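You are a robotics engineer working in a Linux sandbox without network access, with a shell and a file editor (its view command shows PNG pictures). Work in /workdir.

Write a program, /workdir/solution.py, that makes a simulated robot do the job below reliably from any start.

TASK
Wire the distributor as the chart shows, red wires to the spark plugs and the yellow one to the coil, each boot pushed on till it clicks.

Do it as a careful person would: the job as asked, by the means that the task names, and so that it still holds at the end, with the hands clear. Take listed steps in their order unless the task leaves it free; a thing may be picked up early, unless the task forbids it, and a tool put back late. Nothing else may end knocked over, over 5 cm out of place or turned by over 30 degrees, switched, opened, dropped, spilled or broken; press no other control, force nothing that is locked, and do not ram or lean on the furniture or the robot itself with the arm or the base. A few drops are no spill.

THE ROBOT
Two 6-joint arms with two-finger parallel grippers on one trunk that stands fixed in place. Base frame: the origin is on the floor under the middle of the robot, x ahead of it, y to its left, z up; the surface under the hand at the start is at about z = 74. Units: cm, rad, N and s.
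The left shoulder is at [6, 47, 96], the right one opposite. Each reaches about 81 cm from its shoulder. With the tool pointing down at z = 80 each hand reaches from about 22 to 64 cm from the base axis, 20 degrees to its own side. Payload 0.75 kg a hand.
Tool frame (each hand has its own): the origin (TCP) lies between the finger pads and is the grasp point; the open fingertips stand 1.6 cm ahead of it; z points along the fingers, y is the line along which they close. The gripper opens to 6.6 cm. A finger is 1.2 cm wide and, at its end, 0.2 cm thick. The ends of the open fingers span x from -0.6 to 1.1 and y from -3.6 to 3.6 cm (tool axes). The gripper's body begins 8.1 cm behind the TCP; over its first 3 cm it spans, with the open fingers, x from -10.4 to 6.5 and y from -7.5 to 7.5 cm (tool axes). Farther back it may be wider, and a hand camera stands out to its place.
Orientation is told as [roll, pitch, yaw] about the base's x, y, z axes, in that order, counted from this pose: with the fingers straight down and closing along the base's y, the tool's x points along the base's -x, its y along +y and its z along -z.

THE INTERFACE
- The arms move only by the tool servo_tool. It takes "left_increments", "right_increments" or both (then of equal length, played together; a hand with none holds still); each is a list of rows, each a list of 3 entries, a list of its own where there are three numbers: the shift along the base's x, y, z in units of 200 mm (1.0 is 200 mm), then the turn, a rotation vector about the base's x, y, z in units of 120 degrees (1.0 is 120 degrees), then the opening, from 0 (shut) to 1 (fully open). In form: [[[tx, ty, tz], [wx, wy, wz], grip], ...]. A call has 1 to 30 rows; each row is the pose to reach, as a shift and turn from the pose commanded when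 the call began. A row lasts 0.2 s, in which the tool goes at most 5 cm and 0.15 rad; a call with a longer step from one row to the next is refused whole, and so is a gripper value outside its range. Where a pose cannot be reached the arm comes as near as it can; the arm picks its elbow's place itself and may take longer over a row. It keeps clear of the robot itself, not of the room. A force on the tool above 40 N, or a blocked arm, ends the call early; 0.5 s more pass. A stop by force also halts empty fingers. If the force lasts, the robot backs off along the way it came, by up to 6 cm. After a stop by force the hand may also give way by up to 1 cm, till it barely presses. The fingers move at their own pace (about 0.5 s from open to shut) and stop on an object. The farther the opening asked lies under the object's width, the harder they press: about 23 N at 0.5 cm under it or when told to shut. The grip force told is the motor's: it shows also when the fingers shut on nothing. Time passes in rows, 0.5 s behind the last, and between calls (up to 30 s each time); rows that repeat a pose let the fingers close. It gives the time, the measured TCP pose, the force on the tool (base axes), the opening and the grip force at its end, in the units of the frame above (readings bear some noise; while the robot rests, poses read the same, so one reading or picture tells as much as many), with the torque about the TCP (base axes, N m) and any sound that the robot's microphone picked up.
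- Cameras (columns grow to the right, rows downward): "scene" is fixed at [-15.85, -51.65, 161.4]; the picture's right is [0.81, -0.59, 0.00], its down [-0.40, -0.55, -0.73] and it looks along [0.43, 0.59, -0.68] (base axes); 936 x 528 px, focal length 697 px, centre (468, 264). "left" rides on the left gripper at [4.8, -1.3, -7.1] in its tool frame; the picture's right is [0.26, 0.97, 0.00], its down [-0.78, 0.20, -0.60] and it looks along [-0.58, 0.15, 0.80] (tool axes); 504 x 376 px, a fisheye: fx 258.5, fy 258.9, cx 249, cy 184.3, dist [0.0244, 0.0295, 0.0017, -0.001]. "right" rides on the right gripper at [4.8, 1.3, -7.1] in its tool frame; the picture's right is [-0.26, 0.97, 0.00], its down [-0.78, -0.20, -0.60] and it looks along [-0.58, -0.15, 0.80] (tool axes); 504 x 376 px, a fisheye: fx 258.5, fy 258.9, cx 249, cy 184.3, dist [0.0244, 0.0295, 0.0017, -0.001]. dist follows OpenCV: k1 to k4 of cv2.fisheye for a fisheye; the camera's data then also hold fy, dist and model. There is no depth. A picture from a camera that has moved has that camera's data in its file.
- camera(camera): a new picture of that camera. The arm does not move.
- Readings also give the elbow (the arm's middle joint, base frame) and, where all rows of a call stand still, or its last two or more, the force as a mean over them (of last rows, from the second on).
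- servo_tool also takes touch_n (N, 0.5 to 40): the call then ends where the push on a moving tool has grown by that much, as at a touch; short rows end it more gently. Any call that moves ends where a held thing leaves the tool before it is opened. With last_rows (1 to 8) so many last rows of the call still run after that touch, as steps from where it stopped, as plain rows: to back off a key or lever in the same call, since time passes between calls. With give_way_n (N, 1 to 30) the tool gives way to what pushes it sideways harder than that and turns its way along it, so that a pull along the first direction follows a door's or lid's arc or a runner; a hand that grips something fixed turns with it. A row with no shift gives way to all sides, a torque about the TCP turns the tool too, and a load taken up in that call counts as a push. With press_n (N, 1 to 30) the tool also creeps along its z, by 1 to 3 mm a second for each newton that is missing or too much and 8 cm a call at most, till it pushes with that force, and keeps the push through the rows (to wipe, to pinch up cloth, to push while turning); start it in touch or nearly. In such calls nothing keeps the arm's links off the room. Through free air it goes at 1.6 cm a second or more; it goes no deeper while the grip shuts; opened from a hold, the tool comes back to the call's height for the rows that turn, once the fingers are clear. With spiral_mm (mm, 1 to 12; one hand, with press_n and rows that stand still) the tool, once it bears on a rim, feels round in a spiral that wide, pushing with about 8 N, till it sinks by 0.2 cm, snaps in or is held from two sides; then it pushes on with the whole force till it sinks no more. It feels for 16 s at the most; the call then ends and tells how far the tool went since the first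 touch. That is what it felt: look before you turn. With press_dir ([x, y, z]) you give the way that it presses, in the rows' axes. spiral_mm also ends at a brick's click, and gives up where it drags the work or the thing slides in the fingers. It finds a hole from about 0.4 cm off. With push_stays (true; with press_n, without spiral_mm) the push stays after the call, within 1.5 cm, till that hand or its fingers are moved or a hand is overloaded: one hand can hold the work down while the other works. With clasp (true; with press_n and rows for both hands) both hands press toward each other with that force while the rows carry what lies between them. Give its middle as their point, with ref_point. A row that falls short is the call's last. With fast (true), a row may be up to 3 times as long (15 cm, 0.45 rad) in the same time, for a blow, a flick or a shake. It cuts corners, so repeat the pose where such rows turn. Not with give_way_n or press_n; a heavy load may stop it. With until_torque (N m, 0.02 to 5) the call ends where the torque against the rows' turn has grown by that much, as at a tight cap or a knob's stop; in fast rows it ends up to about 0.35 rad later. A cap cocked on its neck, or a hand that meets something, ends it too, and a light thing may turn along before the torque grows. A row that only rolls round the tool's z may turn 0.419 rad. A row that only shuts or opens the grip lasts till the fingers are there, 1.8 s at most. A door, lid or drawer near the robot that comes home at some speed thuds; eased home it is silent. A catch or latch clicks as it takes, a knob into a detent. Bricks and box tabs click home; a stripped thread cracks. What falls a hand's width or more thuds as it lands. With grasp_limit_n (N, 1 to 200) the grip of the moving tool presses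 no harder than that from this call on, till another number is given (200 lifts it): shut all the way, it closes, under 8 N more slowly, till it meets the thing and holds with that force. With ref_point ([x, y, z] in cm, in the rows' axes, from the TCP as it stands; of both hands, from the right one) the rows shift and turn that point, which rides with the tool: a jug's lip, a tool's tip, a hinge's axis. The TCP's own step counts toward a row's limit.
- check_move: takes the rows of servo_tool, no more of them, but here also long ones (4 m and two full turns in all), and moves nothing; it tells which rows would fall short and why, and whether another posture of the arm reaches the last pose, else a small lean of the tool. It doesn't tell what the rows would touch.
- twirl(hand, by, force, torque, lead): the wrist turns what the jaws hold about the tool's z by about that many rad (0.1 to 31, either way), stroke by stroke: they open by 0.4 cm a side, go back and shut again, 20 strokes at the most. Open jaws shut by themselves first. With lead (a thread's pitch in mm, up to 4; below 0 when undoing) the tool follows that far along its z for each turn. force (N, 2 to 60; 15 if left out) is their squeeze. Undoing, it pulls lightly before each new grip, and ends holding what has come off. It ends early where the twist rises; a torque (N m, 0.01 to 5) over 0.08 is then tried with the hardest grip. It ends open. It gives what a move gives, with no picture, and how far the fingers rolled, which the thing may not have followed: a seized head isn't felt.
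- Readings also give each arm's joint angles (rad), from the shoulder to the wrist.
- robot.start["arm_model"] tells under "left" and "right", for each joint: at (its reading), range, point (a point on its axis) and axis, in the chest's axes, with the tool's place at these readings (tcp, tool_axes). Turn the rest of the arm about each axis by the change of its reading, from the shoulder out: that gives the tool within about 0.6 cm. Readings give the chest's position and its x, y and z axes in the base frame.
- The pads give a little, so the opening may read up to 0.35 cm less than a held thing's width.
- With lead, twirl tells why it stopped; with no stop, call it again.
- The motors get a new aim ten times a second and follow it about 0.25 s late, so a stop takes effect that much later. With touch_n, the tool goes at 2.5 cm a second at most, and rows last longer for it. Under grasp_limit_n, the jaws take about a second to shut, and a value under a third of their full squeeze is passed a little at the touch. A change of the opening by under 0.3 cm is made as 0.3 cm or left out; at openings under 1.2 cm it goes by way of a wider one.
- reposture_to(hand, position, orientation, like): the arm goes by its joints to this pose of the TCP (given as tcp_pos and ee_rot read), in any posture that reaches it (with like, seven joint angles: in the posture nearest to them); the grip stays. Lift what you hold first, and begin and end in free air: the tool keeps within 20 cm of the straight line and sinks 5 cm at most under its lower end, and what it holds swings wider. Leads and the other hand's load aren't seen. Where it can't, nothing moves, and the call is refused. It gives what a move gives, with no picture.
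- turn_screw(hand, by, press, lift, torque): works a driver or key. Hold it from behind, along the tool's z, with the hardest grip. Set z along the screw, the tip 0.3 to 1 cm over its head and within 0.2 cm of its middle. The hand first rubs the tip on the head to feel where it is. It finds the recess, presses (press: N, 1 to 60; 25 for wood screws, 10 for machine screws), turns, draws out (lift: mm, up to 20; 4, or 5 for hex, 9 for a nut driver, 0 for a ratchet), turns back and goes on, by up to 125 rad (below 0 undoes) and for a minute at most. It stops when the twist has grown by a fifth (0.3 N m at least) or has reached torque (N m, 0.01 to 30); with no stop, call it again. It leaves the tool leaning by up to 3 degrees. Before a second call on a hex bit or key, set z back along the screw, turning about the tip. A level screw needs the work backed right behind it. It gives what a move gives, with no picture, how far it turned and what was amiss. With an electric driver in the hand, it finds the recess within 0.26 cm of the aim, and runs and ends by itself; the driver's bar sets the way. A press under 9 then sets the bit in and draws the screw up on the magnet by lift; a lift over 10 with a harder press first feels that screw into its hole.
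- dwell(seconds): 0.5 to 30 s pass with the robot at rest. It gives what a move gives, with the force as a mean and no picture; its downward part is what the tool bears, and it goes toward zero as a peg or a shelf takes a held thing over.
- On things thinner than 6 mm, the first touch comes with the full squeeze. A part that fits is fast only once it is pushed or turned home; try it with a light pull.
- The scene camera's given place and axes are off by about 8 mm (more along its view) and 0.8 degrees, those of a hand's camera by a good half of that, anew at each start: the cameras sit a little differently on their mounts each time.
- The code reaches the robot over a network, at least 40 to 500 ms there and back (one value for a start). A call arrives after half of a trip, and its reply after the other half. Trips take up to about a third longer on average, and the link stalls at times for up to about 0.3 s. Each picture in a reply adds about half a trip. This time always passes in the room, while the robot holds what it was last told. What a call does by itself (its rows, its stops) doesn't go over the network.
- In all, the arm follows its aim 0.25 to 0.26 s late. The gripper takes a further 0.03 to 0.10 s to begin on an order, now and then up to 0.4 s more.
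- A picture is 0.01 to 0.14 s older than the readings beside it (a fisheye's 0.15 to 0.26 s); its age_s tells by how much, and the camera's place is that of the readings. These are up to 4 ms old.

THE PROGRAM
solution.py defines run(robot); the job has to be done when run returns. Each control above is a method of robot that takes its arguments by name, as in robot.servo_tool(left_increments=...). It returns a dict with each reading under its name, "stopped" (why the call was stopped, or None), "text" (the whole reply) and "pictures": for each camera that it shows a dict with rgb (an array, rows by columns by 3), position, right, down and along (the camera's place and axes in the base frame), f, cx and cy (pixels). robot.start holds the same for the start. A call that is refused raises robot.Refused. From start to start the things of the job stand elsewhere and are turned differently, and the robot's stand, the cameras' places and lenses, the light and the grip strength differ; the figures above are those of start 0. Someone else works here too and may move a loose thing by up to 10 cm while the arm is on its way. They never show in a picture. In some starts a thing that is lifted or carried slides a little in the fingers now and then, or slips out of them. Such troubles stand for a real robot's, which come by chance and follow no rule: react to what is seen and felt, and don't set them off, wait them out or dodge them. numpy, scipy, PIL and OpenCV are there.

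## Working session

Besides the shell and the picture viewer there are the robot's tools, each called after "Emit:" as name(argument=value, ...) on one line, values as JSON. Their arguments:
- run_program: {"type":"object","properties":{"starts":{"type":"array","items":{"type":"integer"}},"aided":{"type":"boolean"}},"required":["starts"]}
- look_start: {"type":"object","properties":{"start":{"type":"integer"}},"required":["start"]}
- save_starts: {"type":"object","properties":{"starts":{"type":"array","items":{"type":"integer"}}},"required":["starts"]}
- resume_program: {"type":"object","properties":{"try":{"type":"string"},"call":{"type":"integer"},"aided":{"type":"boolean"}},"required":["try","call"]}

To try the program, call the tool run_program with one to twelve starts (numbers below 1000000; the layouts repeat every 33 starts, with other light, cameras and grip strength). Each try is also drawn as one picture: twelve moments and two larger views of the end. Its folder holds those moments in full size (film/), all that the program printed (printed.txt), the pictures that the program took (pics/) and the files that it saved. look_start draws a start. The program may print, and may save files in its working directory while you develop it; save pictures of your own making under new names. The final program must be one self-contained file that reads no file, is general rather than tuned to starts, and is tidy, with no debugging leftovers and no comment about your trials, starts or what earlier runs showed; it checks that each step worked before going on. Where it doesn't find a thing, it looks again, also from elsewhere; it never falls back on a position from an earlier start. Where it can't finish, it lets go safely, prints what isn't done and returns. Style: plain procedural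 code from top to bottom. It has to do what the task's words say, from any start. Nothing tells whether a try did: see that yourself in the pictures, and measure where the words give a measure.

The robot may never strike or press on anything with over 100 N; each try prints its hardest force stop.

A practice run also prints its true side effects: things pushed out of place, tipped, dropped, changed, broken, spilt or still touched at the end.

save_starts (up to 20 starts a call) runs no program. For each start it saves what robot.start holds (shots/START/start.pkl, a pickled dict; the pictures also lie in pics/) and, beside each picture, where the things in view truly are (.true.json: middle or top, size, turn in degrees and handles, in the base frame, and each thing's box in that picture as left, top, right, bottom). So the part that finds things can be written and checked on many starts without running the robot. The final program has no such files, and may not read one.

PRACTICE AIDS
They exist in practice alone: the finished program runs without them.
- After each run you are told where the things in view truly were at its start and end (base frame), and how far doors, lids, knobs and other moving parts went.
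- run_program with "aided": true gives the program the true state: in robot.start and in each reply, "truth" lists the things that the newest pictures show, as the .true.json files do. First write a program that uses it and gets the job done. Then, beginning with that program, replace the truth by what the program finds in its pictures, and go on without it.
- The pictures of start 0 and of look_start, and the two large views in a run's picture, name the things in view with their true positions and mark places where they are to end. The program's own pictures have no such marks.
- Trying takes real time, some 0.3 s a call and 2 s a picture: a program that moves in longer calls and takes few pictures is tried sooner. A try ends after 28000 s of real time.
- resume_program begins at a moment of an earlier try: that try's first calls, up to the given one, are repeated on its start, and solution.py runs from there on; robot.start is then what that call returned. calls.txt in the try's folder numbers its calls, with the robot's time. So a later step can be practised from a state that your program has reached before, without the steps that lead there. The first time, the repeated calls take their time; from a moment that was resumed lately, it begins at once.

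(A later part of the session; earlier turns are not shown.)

```bash
cd /workdir && cat src/p6.py
```

```text
# ------------------------------------------------------------------- actions

def rest_pose(hand):
    return pose(tool_axes(0, 0.2), [33, 47 * SIDE[hand], 108])


def park(job, hand):
    if length(tool_pose(job, hand)[:3, 3] - rest_pose(hand)[:3, 3]) > 5:
        travel(job, hand, rest_pose(hand))


def make_room(job, hand):
    park(job, "left" if hand == "right" else "right")


def look_at(job, hand, target, distance, heading, pitch):
    """Looks at a place from as near to the given direction as the arm allows."""
    turn, lean, farther = grid(np.arange(-1.5, 1.6, 0.25), np.arange(0, 1.2, 0.15), [-4, 0, 5, 10]).T
    tools = gazing(job, hand, target, distance + farther, heading + turn, lean)
    cost = strain(joints_for(job, hand, tools)) + 2 * np.abs(turn) + 3 * np.abs(lean - pitch) + 0.2 * np.abs(farther)
    cost += 5 * np.maximum(4 - clearance(job, tools, hand_balls(hand, FULL_WIDTH), solids(job) + cables(job)), 0)
    sights = target + np.linspace(0.1, 0.8, 8)[:, None] * (place(tools, job[hand]["mount"][None, :3, 3]) - target)
    cost += 2 * np.maximum(3 - prism_distance(sights - TABLE * UP, ROBOT_STAND), 0).max(-1)
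    make_room(job, hand)
    if cost.min() < OUT_OF_QUESTION:
        travel(job, hand, tools[cost.argmin()])
    return look(job, hand)


def set_grip(job, hand, width):
    command(job, hand, [job[hand]["aim"]] * 2, width / FULL_WIDTH)


def holding(job, hand):
    return job[hand]["grip"] == 0 and 1.25 < job[hand]["width"] < 2.1


def let_go(job, hand):
    set_grip(job, hand, RELEASE_WIDTH)
    slide(job, hand, backed(tool_pose(job, hand), STANDOFF), 0.6)


def free_boots(job, view, colour):
    """The boots in a view that are on no post, each as the list of what it may be."""
    eye = view["pose"][:3, 3]
    taken = np.array([post_pose(job, post)[:3, 3] + z * UP for post in job["seated"] for z in (1, 2.5, 4, 5.5)])
    taken = taken.reshape(-1, 3) - eye

    def free(boot):
        offset = boot["state"][:3] - eye
        in_line = length(np.cross(taken, unit(offset))) < 1.4
        as_far = np.abs(np.log(length(taken) / length(offset))) < (0.25 if boot["fit"] > 0.85 else 0.55)
        return not np.any(in_line & as_far)

    return [fits for fits in sightings(job, view, colour) if free(fits[0])]


def settled(fits, hanging):
    """Settles on what a blob is: whether it lies or hangs, and the side to which its cable will fall."""
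    flat = min(fits, key=lambda s: laid_down(s)[1])
    lying, surprise = laid_down(flat)
    if surprise > 12 or (hanging and flat["state"][2] > TABLE + 3):
        return dict(max(fits, key=lambda s: s["fit"] + 0.3 * s["state"][5]), lies=False, bow=-UP)
    aside = np.cross(UP, lying["state"][3:])
    side = np.sign((trace_cable(lying, 12)[-1] - lying["state"][:3]) @ aside)
    return dict(flat, lies=True, bow=side * aside - 0.32 * UP)


def see_again(job, hand, boot):
    """Looks at a boot anew; returns it (or None), and whether it is where it was."""
    view = look(job, hand)
    blobs = free_boots(job, view, boot["colour"])
    matches = [merged(s, boot) for fits in [*blobs, refits(view, boot)] for s in fits]
    if matches and min(surprise for _, surprise in matches) < 25:
        again, surprise = min(matches, key=lambda match: match[1] - 20 * match[0]["fit"])
        note("  again", again["state"], "surprise %.1f fit %.2f lying %.1f" % (surprise, again["fit"], laid_down(again)[1]), true_near(again["state"][:3]))  # dev
        if boot["lies"] == (laid_down(again)[1] < 12):
            return dict(again, bow=boot["bow"], lies=boot["lies"], fit=max(again["fit"], boot["fit"])), True
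        return settled([again], False), False
    near = [fits for fits in blobs if length(fits[0]["state"][:3] - boot["state"][:3]) < 3.5]
    note("  moved?", [(s["state"], round(x)) for s, x in matches], true_near(boot["state"][:3]))  # dev
    if not near:
        return None, False
    again = settled(near[0], not boot["lies"])
    same = again["lies"] == boot["lies"] and again["state"][3:] @ boot["state"][3:] > 0.9
    return dict(again, bow=boot["bow"]) if same else again, False


def boot_in_hand(job, hand, colour, held, known=True):
    """Measures how the boot sits between the fingers; returns that pose and how well it fits.

    A known pose is given up only for one that suits the picture clearly better.
    """
    view = look(job, hand)
    to_camera = invert(camera_mount(job, hand, job["values"]))
    tool = view["pose"] @ to_camera
    best = fit_boot(view, colour, to_camera @ held, 0.015, 0.04) if known else None
    grip, to_beat = shift((held @ [0, 0, GRIP_SPOT, 1])[:3]), max(best["fit"] + 0.2, 0.7) if best else 0
    note("  still", best and round(best["fit"], 2))  # dev
    for pivot, slip in ((0, 0), (0.35, 0), (-0.35, 0), (0, 0.9), (0, -0.9), (0.7, 0), (-0.7, 0)):
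        if best and best["fit"] > 0.78:
            break
        guess = grip @ nudge([0, pivot, 0, 0, 0, 0]) @ invert(grip) @ held @ shift(slip * UP)
        boot = fit_boot(view, colour, to_camera @ guess, 0.15, 0.4)
        score = boot["fit"] - 0.3 * length(boot["state"][3:] - (tool @ held)[:3, 2]) if boot else 0
        if score > to_beat:
            best, to_beat = boot, score + 0.05
    if best is None:
        note("  held: not seen")  # dev
        return held, 0
    held = invert(tool) @ boot_pose(best["state"][:3], best["state"][3:], (tool @ held)[:3, 0])
    note("  held mouth", held[:3, 3], "axis", held[:3, 2], "fit %.2f w %.2f" % (best["fit"], job[hand]["width"]), "world", best["state"], true_near(best["state"][:3]))  # dev
    return held, best["fit"]


def grip_boot(job, hand, colour, held):
    """Shuts the fingers; returns the boot's pose in them if they hold its thick part, else None."""
    set_grip(job, hand, 0)
    if not holding(job, hand):
        return None
    held, fit = boot_in_hand(job, hand, colour, held, known=False)
    along = (0.2 - held[0, 3]) / held[0, 2]
    return held if fit > 0 and 0.5 < along < 2.7 and (held @ [0, 0, along, 1])[2] < 1.5 else None


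def note_hang(job, boot, step):
    """Notes the direction in which a second end truly hangs from its post."""
    if step["other"] in job["seated"]:
        job["seated"][step["other"]] = heading_of(invert(post_pose(job, step["other"])) @ [*boot["state"][:3], 1])


def pick(job, hand, boot, step):
    """Homes in on a boot and grips it; returns its pose in the hand, or None."""
    make_room(job, hand)
    spot, steady, closer = boot["state"][:3], False, 0
    for turn in range(10):
        if not steady or turn == 1:
            if closer:
                slide(job, hand, backed(tool_pose(job, hand), STANDOFF), 0.6)
            note_hang(job, boot, step)
            cost, before, after = plan_grasp(job, hand, boot, step)
            closer = 0
        goal = resting_pose(boot) @ invert(before)
        off = nudge_of(invert(tool_pose(job, hand)) @ goal)
        note("  off", off)  # dev
        if cost > OUT_OF_QUESTION:
            break
        if closer and length(off[:3]) < 0.15 and length(off[3:] / [0.35, 0.3, 0.15]) < 0.7 + 0.3 * closer:
            held = grip_boot(job, hand, boot["colour"], after)
            if held is not None:
                return held
            break
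        if turn and length(off[:3]) < 0.35 and length(off[3:5]) < 2.5 and off[5] < STANDOFF + 3:
            if not closer:
                set_grip(job, hand, READY_WIDTH)
            closer += 1
            arrived = slide(job, hand, goal, 0.5)
        else:
            closer, arrived = 0, travel(job, hand, backed(goal, STANDOFF))
        again, steady = see_again(job, hand, boot)
        if not closer and (again is None or misgivings(job, again, step) > 50):
            job["shunned"].append(spot)
            break
        if not arrived:
            break
        boot, steady = again or boot, steady or again is None
    job["failed"].append(goal)
    if closer:
        let_go(job, hand)
    return None


def pull_off(job, hand, step, before, after):
    """Grips the boot on a step's post and pulls it off; returns its pose in the hand, or None."""
    def grasp(distance):
        return backed(post_pose(job, post) @ pose(about(2, job["seated"][post]), 0 * UP) @ invert(before), distance)

    post = step["post"]
    make_room(job, hand)
    job["failed"].append(grasp(0))
    if not travel(job, hand, grasp(STANDOFF)):
        return None
    set_grip(job, hand, READY_WIDTH)
    arrived = all(look(job, hand) and slide(job, hand, grasp(distance), 0.5) for distance in (STANDOFF, 3, 0, 0))
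    held = grip_boot(job, hand, step["colour"], after) if arrived else None
    if held is not None:
        slide(job, hand, shift(5 * UP) @ tool_pose(job, hand), 0.3)
        if job["pops"]:
            job["pops"] -= 1
            del job["seated"][post]
            held = boot_in_hand(job, hand, step["colour"], held, known=False)[0]
            if holding(job, hand):
                return held
    let_go(job, hand)
    return None


def pull_clear(job, hand):
    """Lays a boot that was just gripped down again, a little farther from the engine."""
    here = tool_pose(job, hand)
    out = 4 * np.sign(here[1, 3] - job["values"][1])
    for y, z in ((0.3 * out, 1.5), (out, 1.5), (out, 0.1)):
        slide(job, hand, shift([0, y, z]) @ here, 0.5)


def push_home(job, hand):
    """Pushes straight down in steps of some newtons, and eases off; returns whether it clicked."""
    arm = job[hand]
    here = tool_pose(job, hand)[:3, 3]  # dev
    step = -3 * levers(arm, arm["joints"], 0) / STIFFNESS
    for _ in range(10):
        reply = command(job, hand, [arm["aim"] + step])
        clicked = "snap" in reply["text"] or "click" in reply["text"]
        note("   push", tool_pose(job, hand)[:3, 3] - here, reply[hand + "_contact_force"], true_near(here))  # dev
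        if clicked or not reply["played"] or reply[hand + "_contact_force"][2] > 31:
            break
    command(job, hand, np.linspace(arm["aim"], arm["joints"] - slack(arm, arm["joints"]).mean(0), 5)[1:])
    return clicked


def stand_upright(job, hand, held, step, spin):
    """Raises a first end beside the engine, and leans it to the side to which its cable is to swing."""
    x, y, z, lean = grid([0, 6, -5], SIDE[hand] * np.array([30, 36, 23, 16]), [16, 22, 12], [0.55, 0.3]).T
    boots = raised(job, step["post"], spin, np.c_[x, y, z], lean)
    tools = boots @ invert(held)
    cost = strain(joints_for(job, hand, tools)) + snag(job, boots) - 10 * lean
    cost += 0.05 * np.abs(x) + 0.3 * np.abs(np.abs(y) - 32) + 0.1 * np.abs(z - 16)
    cost += 3 * np.maximum(3 - clearance(job, tools, hand_balls(hand, HOLD_WIDTH), solids(job) + cables(job)), 0)
    k = cost.argmin(); note("  upright", x[k], y[k], z[k], lean[k], "cost %.1f snag %.1f" % (cost[k], snag(job, boots)[k]))  # dev
    if travel(job, hand, tools[cost.argmin()], held):
        listen(job, job["robot"].dwell(seconds=1.5))


def seat(job, hand, held, step):
    """Carries a held boot to its post and pushes it on; returns whether it clicked."""
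    post, anchored, origin = step["post"], step["other"] in job["seated"], job[hand]["joints"]
    planned, spin, pushes, height, bias = None, None, 0, np.inf, np.zeros(3)

    def over(height):
        return post_pose(job, post) @ pose(about(2, spin), bias + height * UP) @ invert(held)

    def on_post(held):
        return shift(-bias) @ invert(post_pose(job, post)) @ tool_pose(job, hand) @ held

    for _ in range(24):
        if planned is None or (height > 2.1 and length(nudge_of(invert(planned) @ held) * [3, 3, 0, 1, 1, 1]) > 0.7):
            cost, joints = seat_costs(job, hand, held, step)
            cost += (twist_costs(job, hand, step, origin, joints) if anchored
                     else swing_costs(job, hand, step, held, origin, EACH))
            cost += 0.3 * length(joints - job[hand]["joints"])
            note("  seat", post, "spin %.0f cost %.1f" % (np.degrees(SPINS[cost.argmin()]), cost.min()), joints[cost.argmin()], "cable %.1f" % (twist_costs(job, hand, step, origin, joints) if anchored else swing_costs(job, hand, step, held, origin, EACH))[cost.argmin()])  # dev
            if cost.min() > OUT_OF_QUESTION:
                return False
            if spin is None and not anchored:
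                stand_upright(job, hand, held, step, SPINS[cost.argmin()])
                look(job, "scene")  # dev
            spin, planned, height = SPINS[cost.argmin()], held, 4.2
            if holding(job, hand) and not travel(job, hand, over(height), held, step["other"]):
                if length(tool_pose(job, hand)[:3, 3] - over(height)[:3, 3]) > 3:
                    return False
        if not holding(job, hand) or job["pops"]:
            return False
        seen, fit = boot_in_hand(job, hand, step["colour"], held)
        if fit > 0.5:
            held = seen
        boot = on_post(held)
        aside, height, lean = length(boot[:2, 3]), boot[2, 3], length(boot[:2, 2])
        note("  over", boot[:3, 3], "lean", boot[:2, 2])  # dev
        if aside > 4:
            planned = None
            continue
        if height < 1.7 and aside < 0.25 and lean < 0.25:
            slide(job, hand, over(0.4), 0.3)
            if push_home(job, hand):
                job["seated"][post] = spin
                boot_in_hand(job, hand, step["colour"], held)  # dev
                return True
            pushes, planned = pushes + 1, None
            seen, fit = boot_in_hand(job, hand, step["colour"], held)
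            mouth = on_post(seen)[:3, 3]
            if fit > 0.6 and mouth[2] < 1.1 and length(mouth[:2]) < 0.5:
                bias = bias + 0.7 * mouth * [1, 1, 0]
            note("  stuck", mouth, "bias", bias)  # dev
            goal = shift(3.2 * UP) @ tool_pose(job, hand)
        elif height < 2.0:
            goal = shift((2.6 - height) * UP) @ tool_pose(job, hand)
        elif aside > 0.7 or lean > 0.17:
            goal = over(3.4)
        else:
            goal = over(1.2 if height < 3 and aside < 0.2 else 2.5)
        height += goal[2, 3] - tool_pose(job, hand)[2, 3]
        slide(job, hand, goal, 0.4)
        if pushes == 3:
            break
    return False
```

```bash
cd /workdir && cat src/p7.py
```

```text
# ----------------------------------------------------------------------- job

MOST_TRIES = 18
CALIBRATION_VIEWS = np.radians([(-15, 52, -30), (-90, 58, 90), (-45, 45, 120), (-90, 45, -60), (-120, 45, 120)])


def on_engine(job, x, y, z):
    return (engine_pose(job["values"]) @ [x, y, z, 1])[:3]


def find_engine(job):
    """Looks with the scene camera, then with the hands from high up, till the engine is found."""
    for camera, y in (("scene", 0), ("left", 12), ("right", 0), ("left", 0), ("right", 12)):
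        if camera in HANDS:
            lookout = gazing(job, camera, np.array([42, y, 80]), 38, -0.5 * SIDE[camera], 0.3)
            follow(job, camera, inverse(job[camera], lookout))
        view = view_of(job, camera, job["robot"].camera(camera=camera)["pictures"][camera])
        search_engine(job, view)
        found = calibrate(job, view)
        note("engine", camera, found, job["values"][:4]); record(job, dict(view, pose=camera_pose(job, view, job["values"])))  # dev
        if camera in HANDS:
            follow(job, camera, inverse(job[camera], rest_pose(camera)))
        if found:
            return True
    return False


def calibrate_arm(job, hand):
    make_room(job, hand)
    for angles in CALIBRATION_VIEWS * [SIDE[hand], 1, SIDE[hand]]:
        T = gazing(job, hand, on_engine(job, 5, 0, 8), 26, *angles)
        gap = clearance(job, T, hand_balls(hand, FULL_WIDTH), solids(job))
        if joint_room(joints_for(job, hand, T)) > 0 and gap > 2.5:
            travel(job, hand, T)
            look(job, hand)


def lookouts(job, step):
    """Places to look for a boot, the likeliest first, each with a heading and a pitch for the camera."""
    places = []
    if step["other"] in job["seated"]:
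        for turn in job["seated"][step["other"]] + np.array([0, 0.6, -0.6, 1.2, -1.2, 2, -2, 3]):
            x, y, _ = POSTS[step["other"]] + HANG * level(turn)
            places.append((on_engine(job, x, y, 6), turn + np.pi, 0.55))
    else:
        for y in SIDE[step["side"]] * np.array([21, 35, -21, -35]):
            places.append((on_engine(job, 4, y, 0), -np.sign(y) * np.pi / 2, 0.15))
    places[:0] = [(np.r_[point[:2], TABLE + 5], 0, 0.15) for point in job["lost"]]
    return places + [(on_engine(job, x, 0, 6), 0, 0.15) for x in (-8, 8, 24)]


def choose_boot(job, steps):
    """Looks round for the boot to take next; returns the hand, the boot and the step for it, or None."""
    second = steps[0]["other"] in job["seated"]
    best, lowest = None, 25 if second else OUT_OF_QUESTION
    steps = steps if second else [*steps, dict(steps[0], post=None)]
    for tried, (target, heading, pitch) in enumerate(lookouts(job, steps[0])):
        looker = "left" if target[1] > 3 else "right"
        for fits in free_boots(job, look_at(job, looker, target, 32, heading, pitch), steps[0]["colour"]):
            boot, supposed = settled(fits, second), dict(job, seated=dict(job["seated"]))
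            doubt = misgivings(job, boot, steps[0])
            note("  option", boot["state"], "doubt %.1f" % doubt, "fit %.2f" % boot["fit"], "bow", boot["bow"], true_near(boot["state"][:3]))  # dev
            note_hang(supposed, boot, steps[0])
            if doubt < 10:
                note_hang(job, boot, steps[0])
            for hand, step in product(hands_for(boot["state"]), steps):
                if doubt < lowest:
                    cost = doubt + plan_grasp(supposed, hand, boot, step)[0] + 2 * (hand != looker)
                    if cost < lowest:
                        best, lowest = (hand, boot, step), cost
        if lowest < GOOD_ENOUGH + 16 * tried and best:
            break
    return best


def put_on(job, hand, held, step):
    """Seats a held boot, or else takes it back to where it was; then lets go."""
    origin = tool_pose(job, hand)
    seated = seat(job, hand, held, step)
    if not seated and holding(job, hand):
        job["failed"].append(origin)
        travel(job, hand, shift(0.6 * UP) @ origin, held, step["other"])
    job["lost"] = [] if holding(job, hand) else [tool_pose(job, hand)[:3, 3]]
    let_go(job, hand)
    note("=== result", step["post"], seated, "lost" * len(job["lost"]))  # dev
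    look(job, "scene")  # dev


def fit_end(job, steps):
    """One attempt to find, pick and seat a boot; returns whether a boot was found."""
    note("=== step", [step["post"] for step in steps], "call", CALLS[0])  # dev
    choice = choose_boot(job, steps)
    if choice is None:
        return False
    hand, boot, step = choice
    held = pick(job, hand, boot, step)
    if held is not None and step["post"]:
        put_on(job, hand, held, step)
    elif held is not None:
        pull_clear(job, hand)
        let_go(job, hand)
        note("=== result aside True")  # dev
        look(job, "scene")  # dev
    return True


def rehang(job, step):
    """Takes a wire's first end off again and seats it turned, so that its second end hangs within reach."""
    post, hangs = step["other"], job["seated"][step["other"]]
    note("=== step rehang", [post], "call", CALLS[0])  # dev
    bare = dict(job, seated={name: spin for name, spin in job["seated"].items() if name != post})
    step = dict(step, post=post, other=step["post"])
    step["hang"] = hang_costs(bare, step) + 6 * np.maximum(1 - np.abs(wrap(SPINS - hangs)) / 0.6, 0)
    boot = {"state": np.r_[middle_of(post_pose(job, post)), UP], "lies": False, "bow": level(hangs + job["values"][3])}
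    plans = {hand: plan_grasp(bare, hand, boot, step) for hand in hands_for(boot["state"])}
    hand = min(plans, key=lambda hand: plans[hand][0] + 8 * (hand != step["side"]))
    note("  plan", hand, "cost %.1f" % plans[hand][0])  # dev
    held = pull_off(job, hand, step, *plans[hand][1:]) if plans[hand][0] < OUT_OF_QUESTION else None
    if held is not None:
        job["failed"], job["shunned"] = [], []
        put_on(job, hand, held, step)


def boot_shows(job, view, post, colour):
    """The share of a seated boot's silhouette that has its colour, or None if it is out of sight."""
    eye = invert(post_pose(job, post)) @ view["pose"]
    points = grid([-0.55, 0, 0.55], [0.6, 1.2, 1.8, 2.4]) @ [unit(np.cross(UP, eye[:3, 3])), UP]
    pixels, offsets = project(view, place(invert(eye), points)), points - eye[:3, 3]
    own, other = (sample(coverage(view, c), pixels) for c in (colour, "yellow" if colour == "red" else "red"))
    clear = cast(ENGINE, eye[:3, 3] + POSTS[post], unit(offsets))[0] > length(offsets) - 1
    clear &= inside(view, pixels, 8) & ((other < 0.8) | (own > 0.8))
    return np.mean(own[clear] > (0.8 if colour == "red" else 0.4)) if view["tracked"] and clear.sum() > 5 else None


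def check_boots(job):
    """Looks at the engine from both sides, and forgets the boots that are off their posts."""
    views = [look_at(job, hand, on_engine(job, 5, 0, 13), 26, -0.8 * SIDE[hand], 0.75) for hand in HANDS]
    shares = {}
    for colour, *ends, _ in WIRES:
        for post in set(ends) & set(job["seated"]):
            seen = [boot_shows(job, view, post, colour) for view in views]
            shares[post] = min([share for share in seen if share is not None], default=0.85)
    note("=== check", job["pops"], {k: round(float(v), 2) for k, v in shares.items()})  # dev
    for rank, post in enumerate(sorted(shares, key=shares.get)):
        if shares[post] < (0.9 if rank < job["pops"] else 0.2):
            del job["seated"][post]
    job["pops"] = 0


def next_steps(job, wire):
    """The ways to go on with a wire: its second end, or either end first."""
    colour, tower, end, side = wire
    steps = [{"colour": colour, "post": post, "other": other, "side": side}
             for post, other in ((tower, end), (end, tower)) if post not in job["seated"]]
    if len(steps) == 1:
        return steps
    hangs = np.array([hang_costs(job, step) for step in steps])
    return [dict(step, hang=hang) for step, hang in zip(steps, hangs - hangs.min())]


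def wire_up(job):
    """Fits one end after the other, always finishing a wire before beginning the next."""
    tries, stage = dict.fromkeys(WIRES, 0), None
    while True:
        wires = [wire for wire in WIRES if ends_on(job, wire) < 2 and tries[wire] < MOST_TRIES]
        if not wires:
            return
        wire = max(wires, key=lambda wire: ends_on(job, wire))
        if stage != (wire, set(job["seated"])):
            stage, steps = (wire, set(job["seated"])), next_steps(job, wire)
            job["failed"], job["shunned"], job["lost"] = [], [], []
        found = fit_end(job, steps)
        tries[wire] += 1 if found else 3
        if job["pops"] or len(job["seated"]) == len(POSTS) or (not found and ends_on(job, wire)):
            check_boots(job)
        stuck = stage == (wire, set(job["seated"])) and (not found or len(job["failed"]) > 2)
        if stuck and ends_on(job, wire) and tries[wire] < MOST_TRIES:
            rehang(job, steps[0])


def run(robot):
    job = new_job(robot)
    try:
        for hand in HANDS:
            follow(job, hand, inverse(job[hand], rest_pose(hand)), 1.0)
        if find_engine(job):
            for hand in HANDS:
                calibrate_arm(job, hand)
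            wire_up(job)
            for hand in HANDS:
                park(job, hand)
        else:
            print("The engine was not found.")
    except robot.Refused as refusal:
        print("A move was refused:", refusal)
        for hand in HANDS:
            set_grip(job, hand, FULL_WIDTH)
    for post in POSTS:
        if post not in job["seated"]:
            print("Not done: no boot on the", post)
```

```bash
cd /workdir && cat src/p2.py
```

```text
def cast(shape, eye, rays):
    """Distance and material of what each ray meets first."""
    w = eye - shape["start"]
    wz, dz, dw = (w * shape["axis"]).sum(1), rays @ shape["axis"].T, rays @ w.T
    slope = (shape["r1"] - shape["r0"]) / shape["long"]
    radius, w2 = shape["r0"] + slope * wz, (w * w).sum(1)
    a, b, c = 1 - dz * dz * (1 + slope * slope), dw - dz * (wz + slope * radius), w2 - wz * wz - radius * radius
    with np.errstate(all="ignore"):
        t = (-b - np.sqrt(b * b - a * c)) / a
        z = wz + t * dz
        hits = np.where((z >= 0) & (z <= shape["long"]) & (t > 0), t, np.inf)
        for z, r in ((0, shape["r0"]), (shape["long"], shape["r1"])):
            t = (z - wz) / dz
            hits = np.where((t > 0) & (t < hits) & (w2 + 2 * t * dw + t * t - z * z < r * r), t, hits)
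        t0, t1 = (shape["low"] - eye) / rays[:, None], (shape["high"] - eye) / rays[:, None]
        enter, leave = np.minimum(t0, t1).max(2), np.maximum(t0, t1).min(2)
        hits = np.c_[hits, np.where((enter < leave) & (enter > 0), enter, np.inf)]
        far, material = hits.min(1), shape["material"][hits.argmin(1)]
        t = -eye[2] / rays[:, 2]
        ground = eye + rays * t[:, None]
    table = (shape is ENGINE) & (t > 0) & (np.abs(ground[:, 0] - 9) < 18) & (np.abs(ground[:, 1]) < 30)
    return np.where(np.isinf(far) & table, t, far), np.where(np.isinf(far), table, material)


def outline(shape, eye, spacing):
    """Points and tangents on all edges and contours, an angle of `spacing` apart."""
    points, tangents = [], []

    def spread(size, where):
        n = int(np.clip(round(size / length(where - eye) / spacing), 1, 60))
        return (np.arange(n)[:, None] + 0.5) / n

    def line(p, q):
        t = spread(length(q - p), (p + q) / 2)
        points.append(p + t * (q - p))
        tangents.append(unit(q - p) + 0 * t)

    for start, axis, long, r0, r1 in zip(*(shape[k] for k in ("start", "axis", "long", "r0", "r1"))):
        along = (eye - start) @ axis
        out = eye - start - along * axis
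        e1 = unit(out)
        e2 = np.cross(axis, e1)
        c = np.clip((r0 + (r1 - r0) / long * along) / length(out), -1, 1)
        for sign in (-1, 1):
            normal = c * e1 + sign * np.sqrt(1 - c * c) * e2
            line(start + r0 * normal, start + long * axis + r1 * normal)
        for z, r in ((0, r0), (long, r1)):
            t = 2 * np.pi * spread(2 * np.pi * r, start)
            points.append(start + z * axis + r * (np.cos(t) * e1 + np.sin(t) * e2))
            tangents.append(np.cos(t) * e2 - np.sin(t) * e1)
    for low, high in zip(shape["low"], shape["high"]):
        for k, along in enumerate(np.eye(3)):
            for corner in ((0, 0, 0), (0, 0, 1), (0, 1, 0), (0, 1, 1)):
                p = np.where(np.roll(corner, k), high, low)
                line(p, p + along * (high - low))
    return np.vstack(points), np.vstack(tangents)


# ------------------------------------------------------------------ pictures

COLOUR_BLEED = 0.2  # pixels by which a boot seems wider than it is


def project(view, X):
    """Pixels of points in the camera's frame."""
    r = length(X[..., :2]) + 1e-9
    if view.get("model") == "fisheye":
        angle = np.arctan2(r, X[..., 2])
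        scale = angle * np.polyval([*view["dist"][::-1], 1], np.minimum(angle, 1.5) ** 2) / r
    else:
        scale = 1 / np.maximum(X[..., 2], 1e-3)
    return X[..., :2] * scale[..., None] * [view["f"], view.get("fy", view["f"])] + [view["cx"], view["cy"]]


def sight(view, pixels):
    """Unit rays through pixels, in the camera's frame."""
    xy = (pixels - np.array([view["cx"], view["cy"]])) / [view["f"], view.get("fy", view["f"])]
    r = length(xy)
    angle = np.arctan(r)
    if view.get("model") == "fisheye":
        angles = np.linspace(0, 1.4, 600)
        angle = np.interp(r, angles * np.polyval([*view["dist"][::-1], 1], angles ** 2), angles)
    return np.concatenate([unit(xy) * np.sin(angle)[..., None], np.cos(angle)[..., None]], -1)


def inside(view, pixels, margin=0):
    """Whether pixels lie in the picture and not behind the fingers."""
    within = ((pixels >= margin) & (pixels <= np.array(view["rgb"].shape[1::-1]) - 1 - margin)).all(-1)
    return within & (sample(view["fingers"], pixels) == 0)


def sample(image, pixels):
    flat = pixels.reshape(-1, pixels.shape[-2], 2).astype(np.float32)
    values = cv2.remap(image, flat, None, cv2.INTER_LINEAR, borderMode=cv2.BORDER_REPLICATE)
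    return values.reshape(pixels.shape[:-1] + image.shape[2:])


def greys(smooth):
    """Pixels of the commonest pale colour, which is that of the table, the metal and the room."""
    some = smooth[::3, ::3].reshape(-1, 3)
    pale = np.r_[some[(some.max(1) < 1.9 * some.min(1)) & (some.min(1) > 60) & (some.max(1) < 245)], [[140] * 3]]
    tint, near = np.log(pale / pale.mean(1, keepdims=True)), slice(None)
    for reach in (0.25, 0.15, 0.15):
        apart = length(tint - np.median(tint[near], 0))
        near = apart <= max(reach, apart.min())
    return pale[near].astype(np.float32)


def develop(picture):
    """Adds a white-balanced copy and the images that tell the materials apart."""
    view = dict(picture)
    smooth = cv2.GaussianBlur(view["rgb"].astype(np.float32), (0, 0), 0.6)
    grey = greys(smooth)
    red, green, blue = cv2.split(smooth / np.median(grey / grey.mean(1, keepdims=True), 0) + 8)
    look = np.log(cv2.merge([(red + green + blue) / 3 / float(np.median(grey) + 8), red / green, blue / green]))
    view.update(smooth=smooth, look=look, fingers=np.zeros(red.shape, np.uint8))
    view["red"] = np.log(red / np.maximum(green, blue)) + np.minimum(look[..., 2] + 0.25, 0)
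    washed_out = np.clip(smooth[..., 1] / 30 - 4.6, 1.7, 3.2)
    view["yellow"] = np.minimum(washed_out * (-look[..., 2] - 1.5 * np.abs(look[..., 1] - 0.03)), 1.3)
    view["reported"] = pose(Rotation.from_matrix(np.transpose([view[k] for k in ("right", "down", "along")]))
                            .as_matrix(), view["position"])
    return view


def visible_edges(shape, view, T):
    """The points where materials meet, for a shape at pose T in the camera's frame."""
    eye = invert(T)[:3, 3]
    points, tangents = outline(shape, eye, (4 if shape is ENGINE else 1.5) / view["f"])
    X = place(T, points)
    pixels = project(view, X)
    along = project(view, place(T, points + 0.01 * tangents)) - pixels
    normals = unit(along[:, ::-1] * [1, -1])
    keep = np.flatnonzero((unit(X)[:, 2] > 0.3) & inside(view, pixels, 4)
                          & (length(along) * length(X) > 0.002 * view["f"]))

    def beside(step):
        return cast(shape, eye, sight(view, pixels[keep] + step * normals[keep]) @ T[:3, :3])

    (far_a, a), (far_b, b) = beside(-0.15), beside(0.15)
    seen = (a != b) & (np.minimum(far_a, far_b) > length(X[keep]) - 0.3)
    keep, a, b = keep[seen], a[seen], b[seen]
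    wide = (beside(-1.6)[1] == a) & (beside(1.6)[1] == b)
    keep, a, b = keep[wide], a[wide], b[wide]
    flip = np.where(a < b, -1, 1)[:, None]
    return points[keep], normals[keep] * flip, np.maximum(a, b), np.minimum(a, b)


def match_edges(view, edges, T, reach, colour):
    """The real edge along each normal, within `reach` pixels, and how sure it is."""
    points, normals, a, b = edges
    pixels = project(view, place(T, points))
    steps = np.arange(-reach - 2.5, reach + 2.6, 0.5)
    lines = pixels[:, None] + steps[:, None] * normals[:, None]
    if colour:
        hue = sample(view[colour], lines)
        inner, outer = np.maximum(hue[:, :-10], hue[:, 2:-8]), hue[:, 8:-2]
        fit = np.clip((inner - 0.4) / 0.3, 0, 1) * np.clip((inner - outer - 0.08) / 0.3, 0, 1)
    else:
        look = sample(view["look"], lines)
        inner, outer = look[:, 2:-8], look[:, 8:-2]

        def like(values, material):
            return np.exp(-0.12 * (((values - LOOK[material, None, :3]) / LOOK[material, None, 3:]) ** 2).sum(-1))

        right, swapped = like(inner, a) * like(outer, b), like(inner, b) * like(outer, a)
        fit = right * right / (right + swapped + 1e-9) * np.clip(length((outer - inner) * [2, 3, 3]), 0, 1)
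    values = sample(view["smooth"], lines)
    slope = length(values[:, 6:-4] - values[:, 4:-6])
    fit *= np.clip(slope / 10, 0, 1)
    fit[:, 1:-1] *= (slope[:, 1:-1] >= slope[:, :-2]) & (slope[:, 1:-1] > slope[:, 2:])
    steps = steps[5:-5]
    i, j = np.arange(len(points)), 1 + (fit * np.exp(-0.5 * (steps / reach) ** 2))[:, 1:-1].argmax(1)
    before, peak, after = slope[i, j - 1], slope[i, j], slope[i, j + 1]
    offset = steps[j] + 0.5 * np.clip(0.5 * (before - after) / np.minimum(before - 2 * peak + after, -1e-6), -0.5, 0.5)
    offset -= COLOUR_BLEED if colour else 0
    return pixels + offset[:, None] * normals, np.where(fit[i, j] > 0.12, fit[i, j], 0)


def edge_slopes(view, points, normals, T):
    """Pixels of the points, and how each moves along its normal when the shape is nudged."""
    pixels = project(view, place(T, points))
    moved = project(view, place(T, points[None] + 1e-3 * np.eye(3)[:, None]))
    gradient = ((moved - pixels) * normals).sum(-1).T / 1e-3
    return pixels, np.c_[np.cross(points, gradient), gradient]


def align(shape, views, poses, prior, reaches, colour=None, start=np.zeros(6)):
    """Fits a shape to the edges in some views, given its pose in each camera's frame.

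    Returns the nudge to it, that nudge's covariance, and for each view how many
    of its edge points were met and how many were looked for.
    """
    weight, change = np.linalg.inv(prior), np.array(start, float)
    edges, traced = None, None
    for reach in reaches:
        if traced is None or length((change - traced) * [10, 10, 10, 1, 1, 1]) > 0.25:
            edges, traced = [visible_edges(shape, v, T @ nudge(change)) for v, T in zip(views, poses)], change
        seen = [k for k, e in enumerate(edges) if len(e[0]) > 5]
        found = {k: match_edges(views[k], edges[k], poses[k] @ nudge(change), reach, colour) for k in seen}
        met = np.zeros(len(views), int)
        for scale in reach * np.array([0.6, 0.6, 0.3, 0.3, 0.3]):
            H, pull = weight.copy(), -weight @ change
            for k, (goals, sure) in found.items():
                points, normals = edges[k][:2]
                pixels, J = edge_slopes(views[k], place(nudge(change), points), normals, poses[k])
                miss = ((goals - pixels) * normals).sum(1)
                w = sure / (1 + (miss / scale) ** 2) ** 2 / (3 * max(scale, 0.5) ** 2)
                H, pull = H + (J.T * w) @ J, pull + (J.T * w) @ miss
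                met[k] = np.sum((sure > 0) & (np.abs(miss) < 1))
            change = nudge_of(nudge(np.linalg.solve(H, pull)) @ nudge(change))
    return change, np.linalg.inv(H), met, np.array([len(e[0]) for e in edges])


# --------------------------------------------------------------- calibration

# The unknowns: the engine's x, y, z and turn; for each arm its fixed and its wandering
# joint errors and the seat of its camera; the seat of the scene camera.
AT = {"engine": slice(0, 4), "scene": slice(40, 46),
      "left": slice(4, 10), "left drift": slice(10, 16), "left camera": slice(16, 22),
      "right": slice(22, 28), "right drift": slice(28, 34), "right camera": slice(34, 40)}
DRIFT = np.array([0.0015, 0.003, 0.003, 0.004, 0.004, 0.004])
ARM_DOUBT = np.r_[0.02, 0.02, 0.02, 0.035, 0.035, 0.035, DRIFT, 0.009, 0.009, 0.009, 0.35, 0.35, 0.55]
DOUBT = np.r_[2, 2, 0.1, 0.04, ARM_DOUBT, ARM_DOUBT, 0.016, 0.016, 0.016, 0.7, 0.7, 1.2]
SHOWY = [MATERIALS.index(name) for name in ("metal", "wood", "black", "blue", "maroon")]


def engine_pose(values):
    return pose(about(2, values[..., 3]), values[..., :3])


def post_pose(job, post):
    return engine_pose(job["values"]) @ shift(POSTS[post])


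def joint_error(values, hand):
    return values[..., AT[hand]] + values[..., AT[hand + " drift"]]


def camera_mount(job, hand, values):
    return job[hand]["mount"] @ nudge(values[..., AT[hand + " camera"]])


def camera_pose(job, view, values):
    name = view["camera"]
    if name == "scene":
        return view["reported"] @ nudge(values[..., AT[name]])
    return forward(job[name], view["joints"] + joint_error(values, name)) @ camera_mount(job, name, values)


def colour_agreement(view, usual, poses, blur):
    """How well the engine's colours suit the picture at poses near the usual one."""
    eye = invert(usual)[:3, 3]
    rays = unit(np.random.default_rng(0).uniform([-9, -21, 0], [24, 21, 13], (2500, 3)) - eye)
    far, material = cast(ENGINE, eye, rays)
    material[np.isin(material, [MATERIALS.index(name) for name in ("table", "white", "steel")])] = SHOWY[0]
    chosen = np.concatenate([np.flatnonzero(material == m)[:n] for m, n in zip(SHOWY, (60, 60, 20, 90, 60))])
    points = (eye + rays[chosen] * far[chosen, None]).astype(np.float32)
    like = {m: np.exp(-0.5 * (((view["look"] - LOOK[m, :3]) / LOOK[m, 3:]) ** 2).sum(-1)) for m in SHOWY}
    total = sum(like.values()) + 1e-3
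    score = 0
    for m in set(material[chosen]):
        pixels = project(view, place(poses, points[material[chosen] == m]))
        values = sample(cv2.GaussianBlur(like[m] / total, (0, 0), blur), pixels)
        score = score + np.where(inside(view, pixels), values, 0.1).sum(-1)
    return score / max(len(chosen), 1) + np.zeros(len(poses))


def grid(*axes):
    return np.stack(np.meshgrid(*axes, indexing="ij"), -1).reshape(-1, len(axes))


def search_engine(job, view):
    """Finds the engine anywhere in front of the robot by its colours."""
    best, world = np.array([38, 6, TABLE, 0]), invert(camera_pose(job, view, job["values"]))
    for reach, step, blur in (((18, 24, 0.3), (2, 2, 0.15), 4), ((2.4, 2.4, 0.12), (0.6, 0.6, 0.03), 1.5)):
        x, y, turn = (np.arange(-r, r + 1e-6, s) for r, s in zip(reach, step))
        trials = best + grid(x, y, [0], turn)
        best = trials[colour_agreement(view, world @ engine_pose(best), world @ engine_pose(trials), blur).argmax()]
    job["values"][AT["engine"]] = best


def calibrate(job, view):
    """Tracks the engine in a view and corrects the unknowns by it (a Kalman step)."""
    trials = job["values"] + np.vstack([0 * DOUBT, 1e-4 * np.eye(len(DOUBT))])
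    poses = invert(camera_pose(job, view, trials)) @ engine_pose(trials)
    T, J = poses[0], nudge_of(invert(poses[0]) @ poses[1:]).T / 1e-4
    jitter = nudge_of(invert(T) @ nudge(1e-4 * np.eye(6)) @ T).T / 1e-4 * [0.001, 0.001, 0.001, 0.03, 0.03, 0.03]
    prior = J @ job["doubt"] @ J.T + jitter @ jitter.T
    points, normals = visible_edges(ENGINE, view, T)[:2]
    if len(points) < 150:
        return False
    slopes = edge_slopes(view, points, normals, T)[1]
    blur = np.percentile(np.sqrt(((slopes @ prior) * slopes).sum(1)), 80)
    start = np.zeros(6)
    if blur > 5:
        spin = np.linspace(-2.6, 2.6, 15) * blur / view["f"]
        turned = nudge(grid(spin, spin, [0], [0], [0], [0])) @ T
        start = nudge_of(invert(T) @ turned[colour_agreement(view, T, turned, 2).argmax()])
    reaches = [r for r in (10, 8, 5) if r < 3 * blur + 2] + [3, 2]
    change, left, met, sought = align(ENGINE, [view], [T], prior, reaches, start=start)
    weight = np.linalg.inv(prior)
    note("track", view["camera"], "blur %.1f" % blur, met, sought, "chi2 %.1f" % (change @ weight @ change))  # dev
    if met[0] < max(70, (0.4 if blur > 5 else 0.2) * sought[0]) or change @ weight @ change > 100:
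        return False
    gain = job["doubt"] @ J.T @ weight
    job["values"] = job["values"] + gain @ change
    job["doubt"] = job["doubt"] - gain @ (prior - left) @ gain.T
    return True


def let_drift(job, hand, travel):
    """The wandering part of the joint errors is forgotten as the joints travel."""
    keep = np.ones(len(DOUBT))
    keep[AT[hand + " drift"]] = np.exp(-travel / 0.6 - 0.02)
    job["values"] = job["values"] * keep
    job["doubt"] = job["doubt"] * np.outer(keep, keep) + np.diag((1 - keep ** 2) * DOUBT ** 2)


def view_of(job, camera, picture):
    view = develop(picture)
    view["camera"] = camera
    if camera in HANDS:
        arm = job[camera]
        let_drift(job, camera, length(arm["joints"] - arm["seen at"]))
        view["joints"] = arm["seen at"] = arm["joints"]
        to_camera = invert(camera_mount(job, camera, job["values"]))
        for side in (-1, 1):
            corners = [(0.2 + x * half, side * (arm["width"] / 2 + y * thick), z)
                       for z, half, thick in FINGER for x in (-1, 1) for y in (0, 1)]
            pixels = project(view, place(to_camera, np.array(corners)))
            cv2.fillConvexPoly(view["fingers"], cv2.convexHull(pixels.astype(np.int32)), 1)
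    return view


def new_job(robot):
    start = robot.start
    job = {"robot": robot, "values": 0 * DOUBT, "doubt": np.diag(DOUBT ** 2), "seated": {}, "pops": 0}
    for hand in HANDS:
        arm = {"shoulder": np.add(start["chest position"], start["arm_model"][hand]["point"][1]),
               "joints": SENSE[hand] * np.array(start[hand + "_joint angles"])[JOINTS],
               "grip": 1.0, "width": start[hand + "_width"]}
        arm["seen at"], arm["aim"] = arm["joints"], arm["joints"] - slack(arm, arm["joints"]).mean(0)
        arm["mount"] = invert(forward(arm, arm["joints"])) @ develop(start["pictures"][hand])["reported"]
        job[hand] = arm
    return job
```

```bash
cd /workdir && cat /tmp/ed1.py 2>/dev/null | head -30; cat build.py; cat rs.sh; cat st.sh; cat dev/hooks.py
```

```text
import re
def sub(f,a,b,n=1):
    s=open(f).read(); assert s.count(a)>=1,(f,a); assert n!=1 or s.count(a)==1,(f,a,s.count(a)); open(f,'w').write(s.replace(a,b))
def between(f,a,b,new):
    s=open(f).read(); i=s.index(a); j=s.index(b,i) if b else len(s); open(f,'w').write(s[:i]+new+s[j:])
import sys,glob,re
# build.py dev [extra files] | final
mode=sys.argv[1]
src=''.join(open(f).read() for f in sorted(glob.glob('/workdir/src/p[0-9].py')))
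if mode=='final':
    src=''.join(l for l in src.splitlines(True) if not l.rstrip().endswith('# dev'))
else:
    src+='\n'+open('/workdir/dev/hooks.py').read()+''.join(open(f).read() for f in sys.argv[2:])
open('/workdir/solution.py','w').write(src); compile(src,'solution.py','exec')
#!/bin/bash
# rs.sh run call code [extra files]
python -c "import json,sys; json.dump([sys.argv[1],int(sys.argv[2]),sys.argv[3]],open('/workdir/resume.json','w'))" "$1" "$2" "$3"
shift 3; python build.py dev dev/resume.py "$@"
#!/bin/bash
# st.sh RUN : one line a start: steps tried and their results
for d in $(ls -d runs/$1_start* | sort -t t -k3 -n); do
python - "$d" <<'PY'
import sys,re
d=sys.argv[1]; out=[]; L=open(d+'/notes.txt').read().splitlines()
sh=lambda p:p.replace('centre tower','C').replace('tower ','T').replace('plug ','P').replace('coil','K')
steps=[i for i,l in enumerate(L) if l.startswith('=== step')]+[len(L)]
for a,b in zip(steps,steps[1:]):
    T='\n'.join(L[a:b]); m=re.search(r'=== result (.*) (True|False) ?(lost)?',T)
    s=sh(m[1])+('' if m[2]=='True' else '!'+(m[3] or '')) if m else '('+sh(re.search(r"'(.*?)'",L[a])[1])+('?' if '  off' not in T else '-')+')'
    s=('re'+s if 'rehang' in L[a] else s)
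    x=''.join(c*T.count(k) for c,k in (('F','force on the tool passed'),('p','heard: pop'),('s','  stuck'),('t','thud'),('R','out of reach')))
    n=T.count('  over ')
    if x or n>5 or not m or m[2]!='True': s+='[%s%s@%d]'%(x,n if n>5 else '',a+1)
    out.append(s)
print(d.split('start')[1],' '.join(out),'|',L[-1].split()[-1])
PY
done
import pickle,time
np.set_printoptions(precision=2,suppress=True,linewidth=190)
LOG=[]; TRUTH=[None]
NOTES=open('notes.txt','w',buffering=1)
def note(*a): print(*a,file=NOTES)
def record(job,view):
    LOG.append({k:x for k,x in view.items() if k not in('smooth','look','red','yellow','rgb','fingers')}|{'png':cv2.imencode('.png',view['rgb'])[1],'truth':TRUTH[0],'values':job['values'].copy(),'doubt':job['doubt'].astype(np.float32),'seated':dict(job['seated']),'width':{h:job[h]['width'] for h in HANDS},'call':CALLS[0],'aim':{h:job[h]['aim'] for h in HANDS},'mount':{h:job[h]['mount'] for h in HANDS},'shoulder':{h:job[h]['shoulder'] for h in HANDS}})
CALLS=[0]
class Spy:
    def __init__(s,rb): s.rb=rb; s.start=rb.start; s.Refused=rb.Refused; TRUTH[0]=rb.start.get('truth')
    def __getattr__(s,n):
        def f(**k):
            r=getattr(s.rb,n)(**k); CALLS[0]+=1
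            if 'truth' in r: TRUTH[0]=r['truth']
            if r.get('stopped') or 'heard' in r.get('text','') or 'reach' in r.get('text',''): note('   TEXT',CALLS[0],' | '.join(l for l in r['text'].splitlines() if not l.startswith(('left_','right_','chest','t:'))))
            return r
        return f
def wrapped(fn):
    def run(robot):
        t=time.process_time()
        try: fn(Spy(robot))
        finally:
            pickle.dump(LOG,open('log.pkl','wb')); note('cpu',time.process_time()-t,'calls',CALLS[0])
    return run
if 'run' in globals(): run=wrapped(run)
def true_near(p):
    T=TRUTH[0]
    if not T: return ''
    B=[t for t in (T['things'] if isinstance(T,dict) else T) if 'boot' in t['name'] and 'booster' not in t['name']]
    if not B: return ''
    t=min(B,key=lambda t:length(np.array(t['centre'])-p)); return 'TRUE %s y%d t%d'%(t['centre'],t['yaw'],t['tilt'])
```

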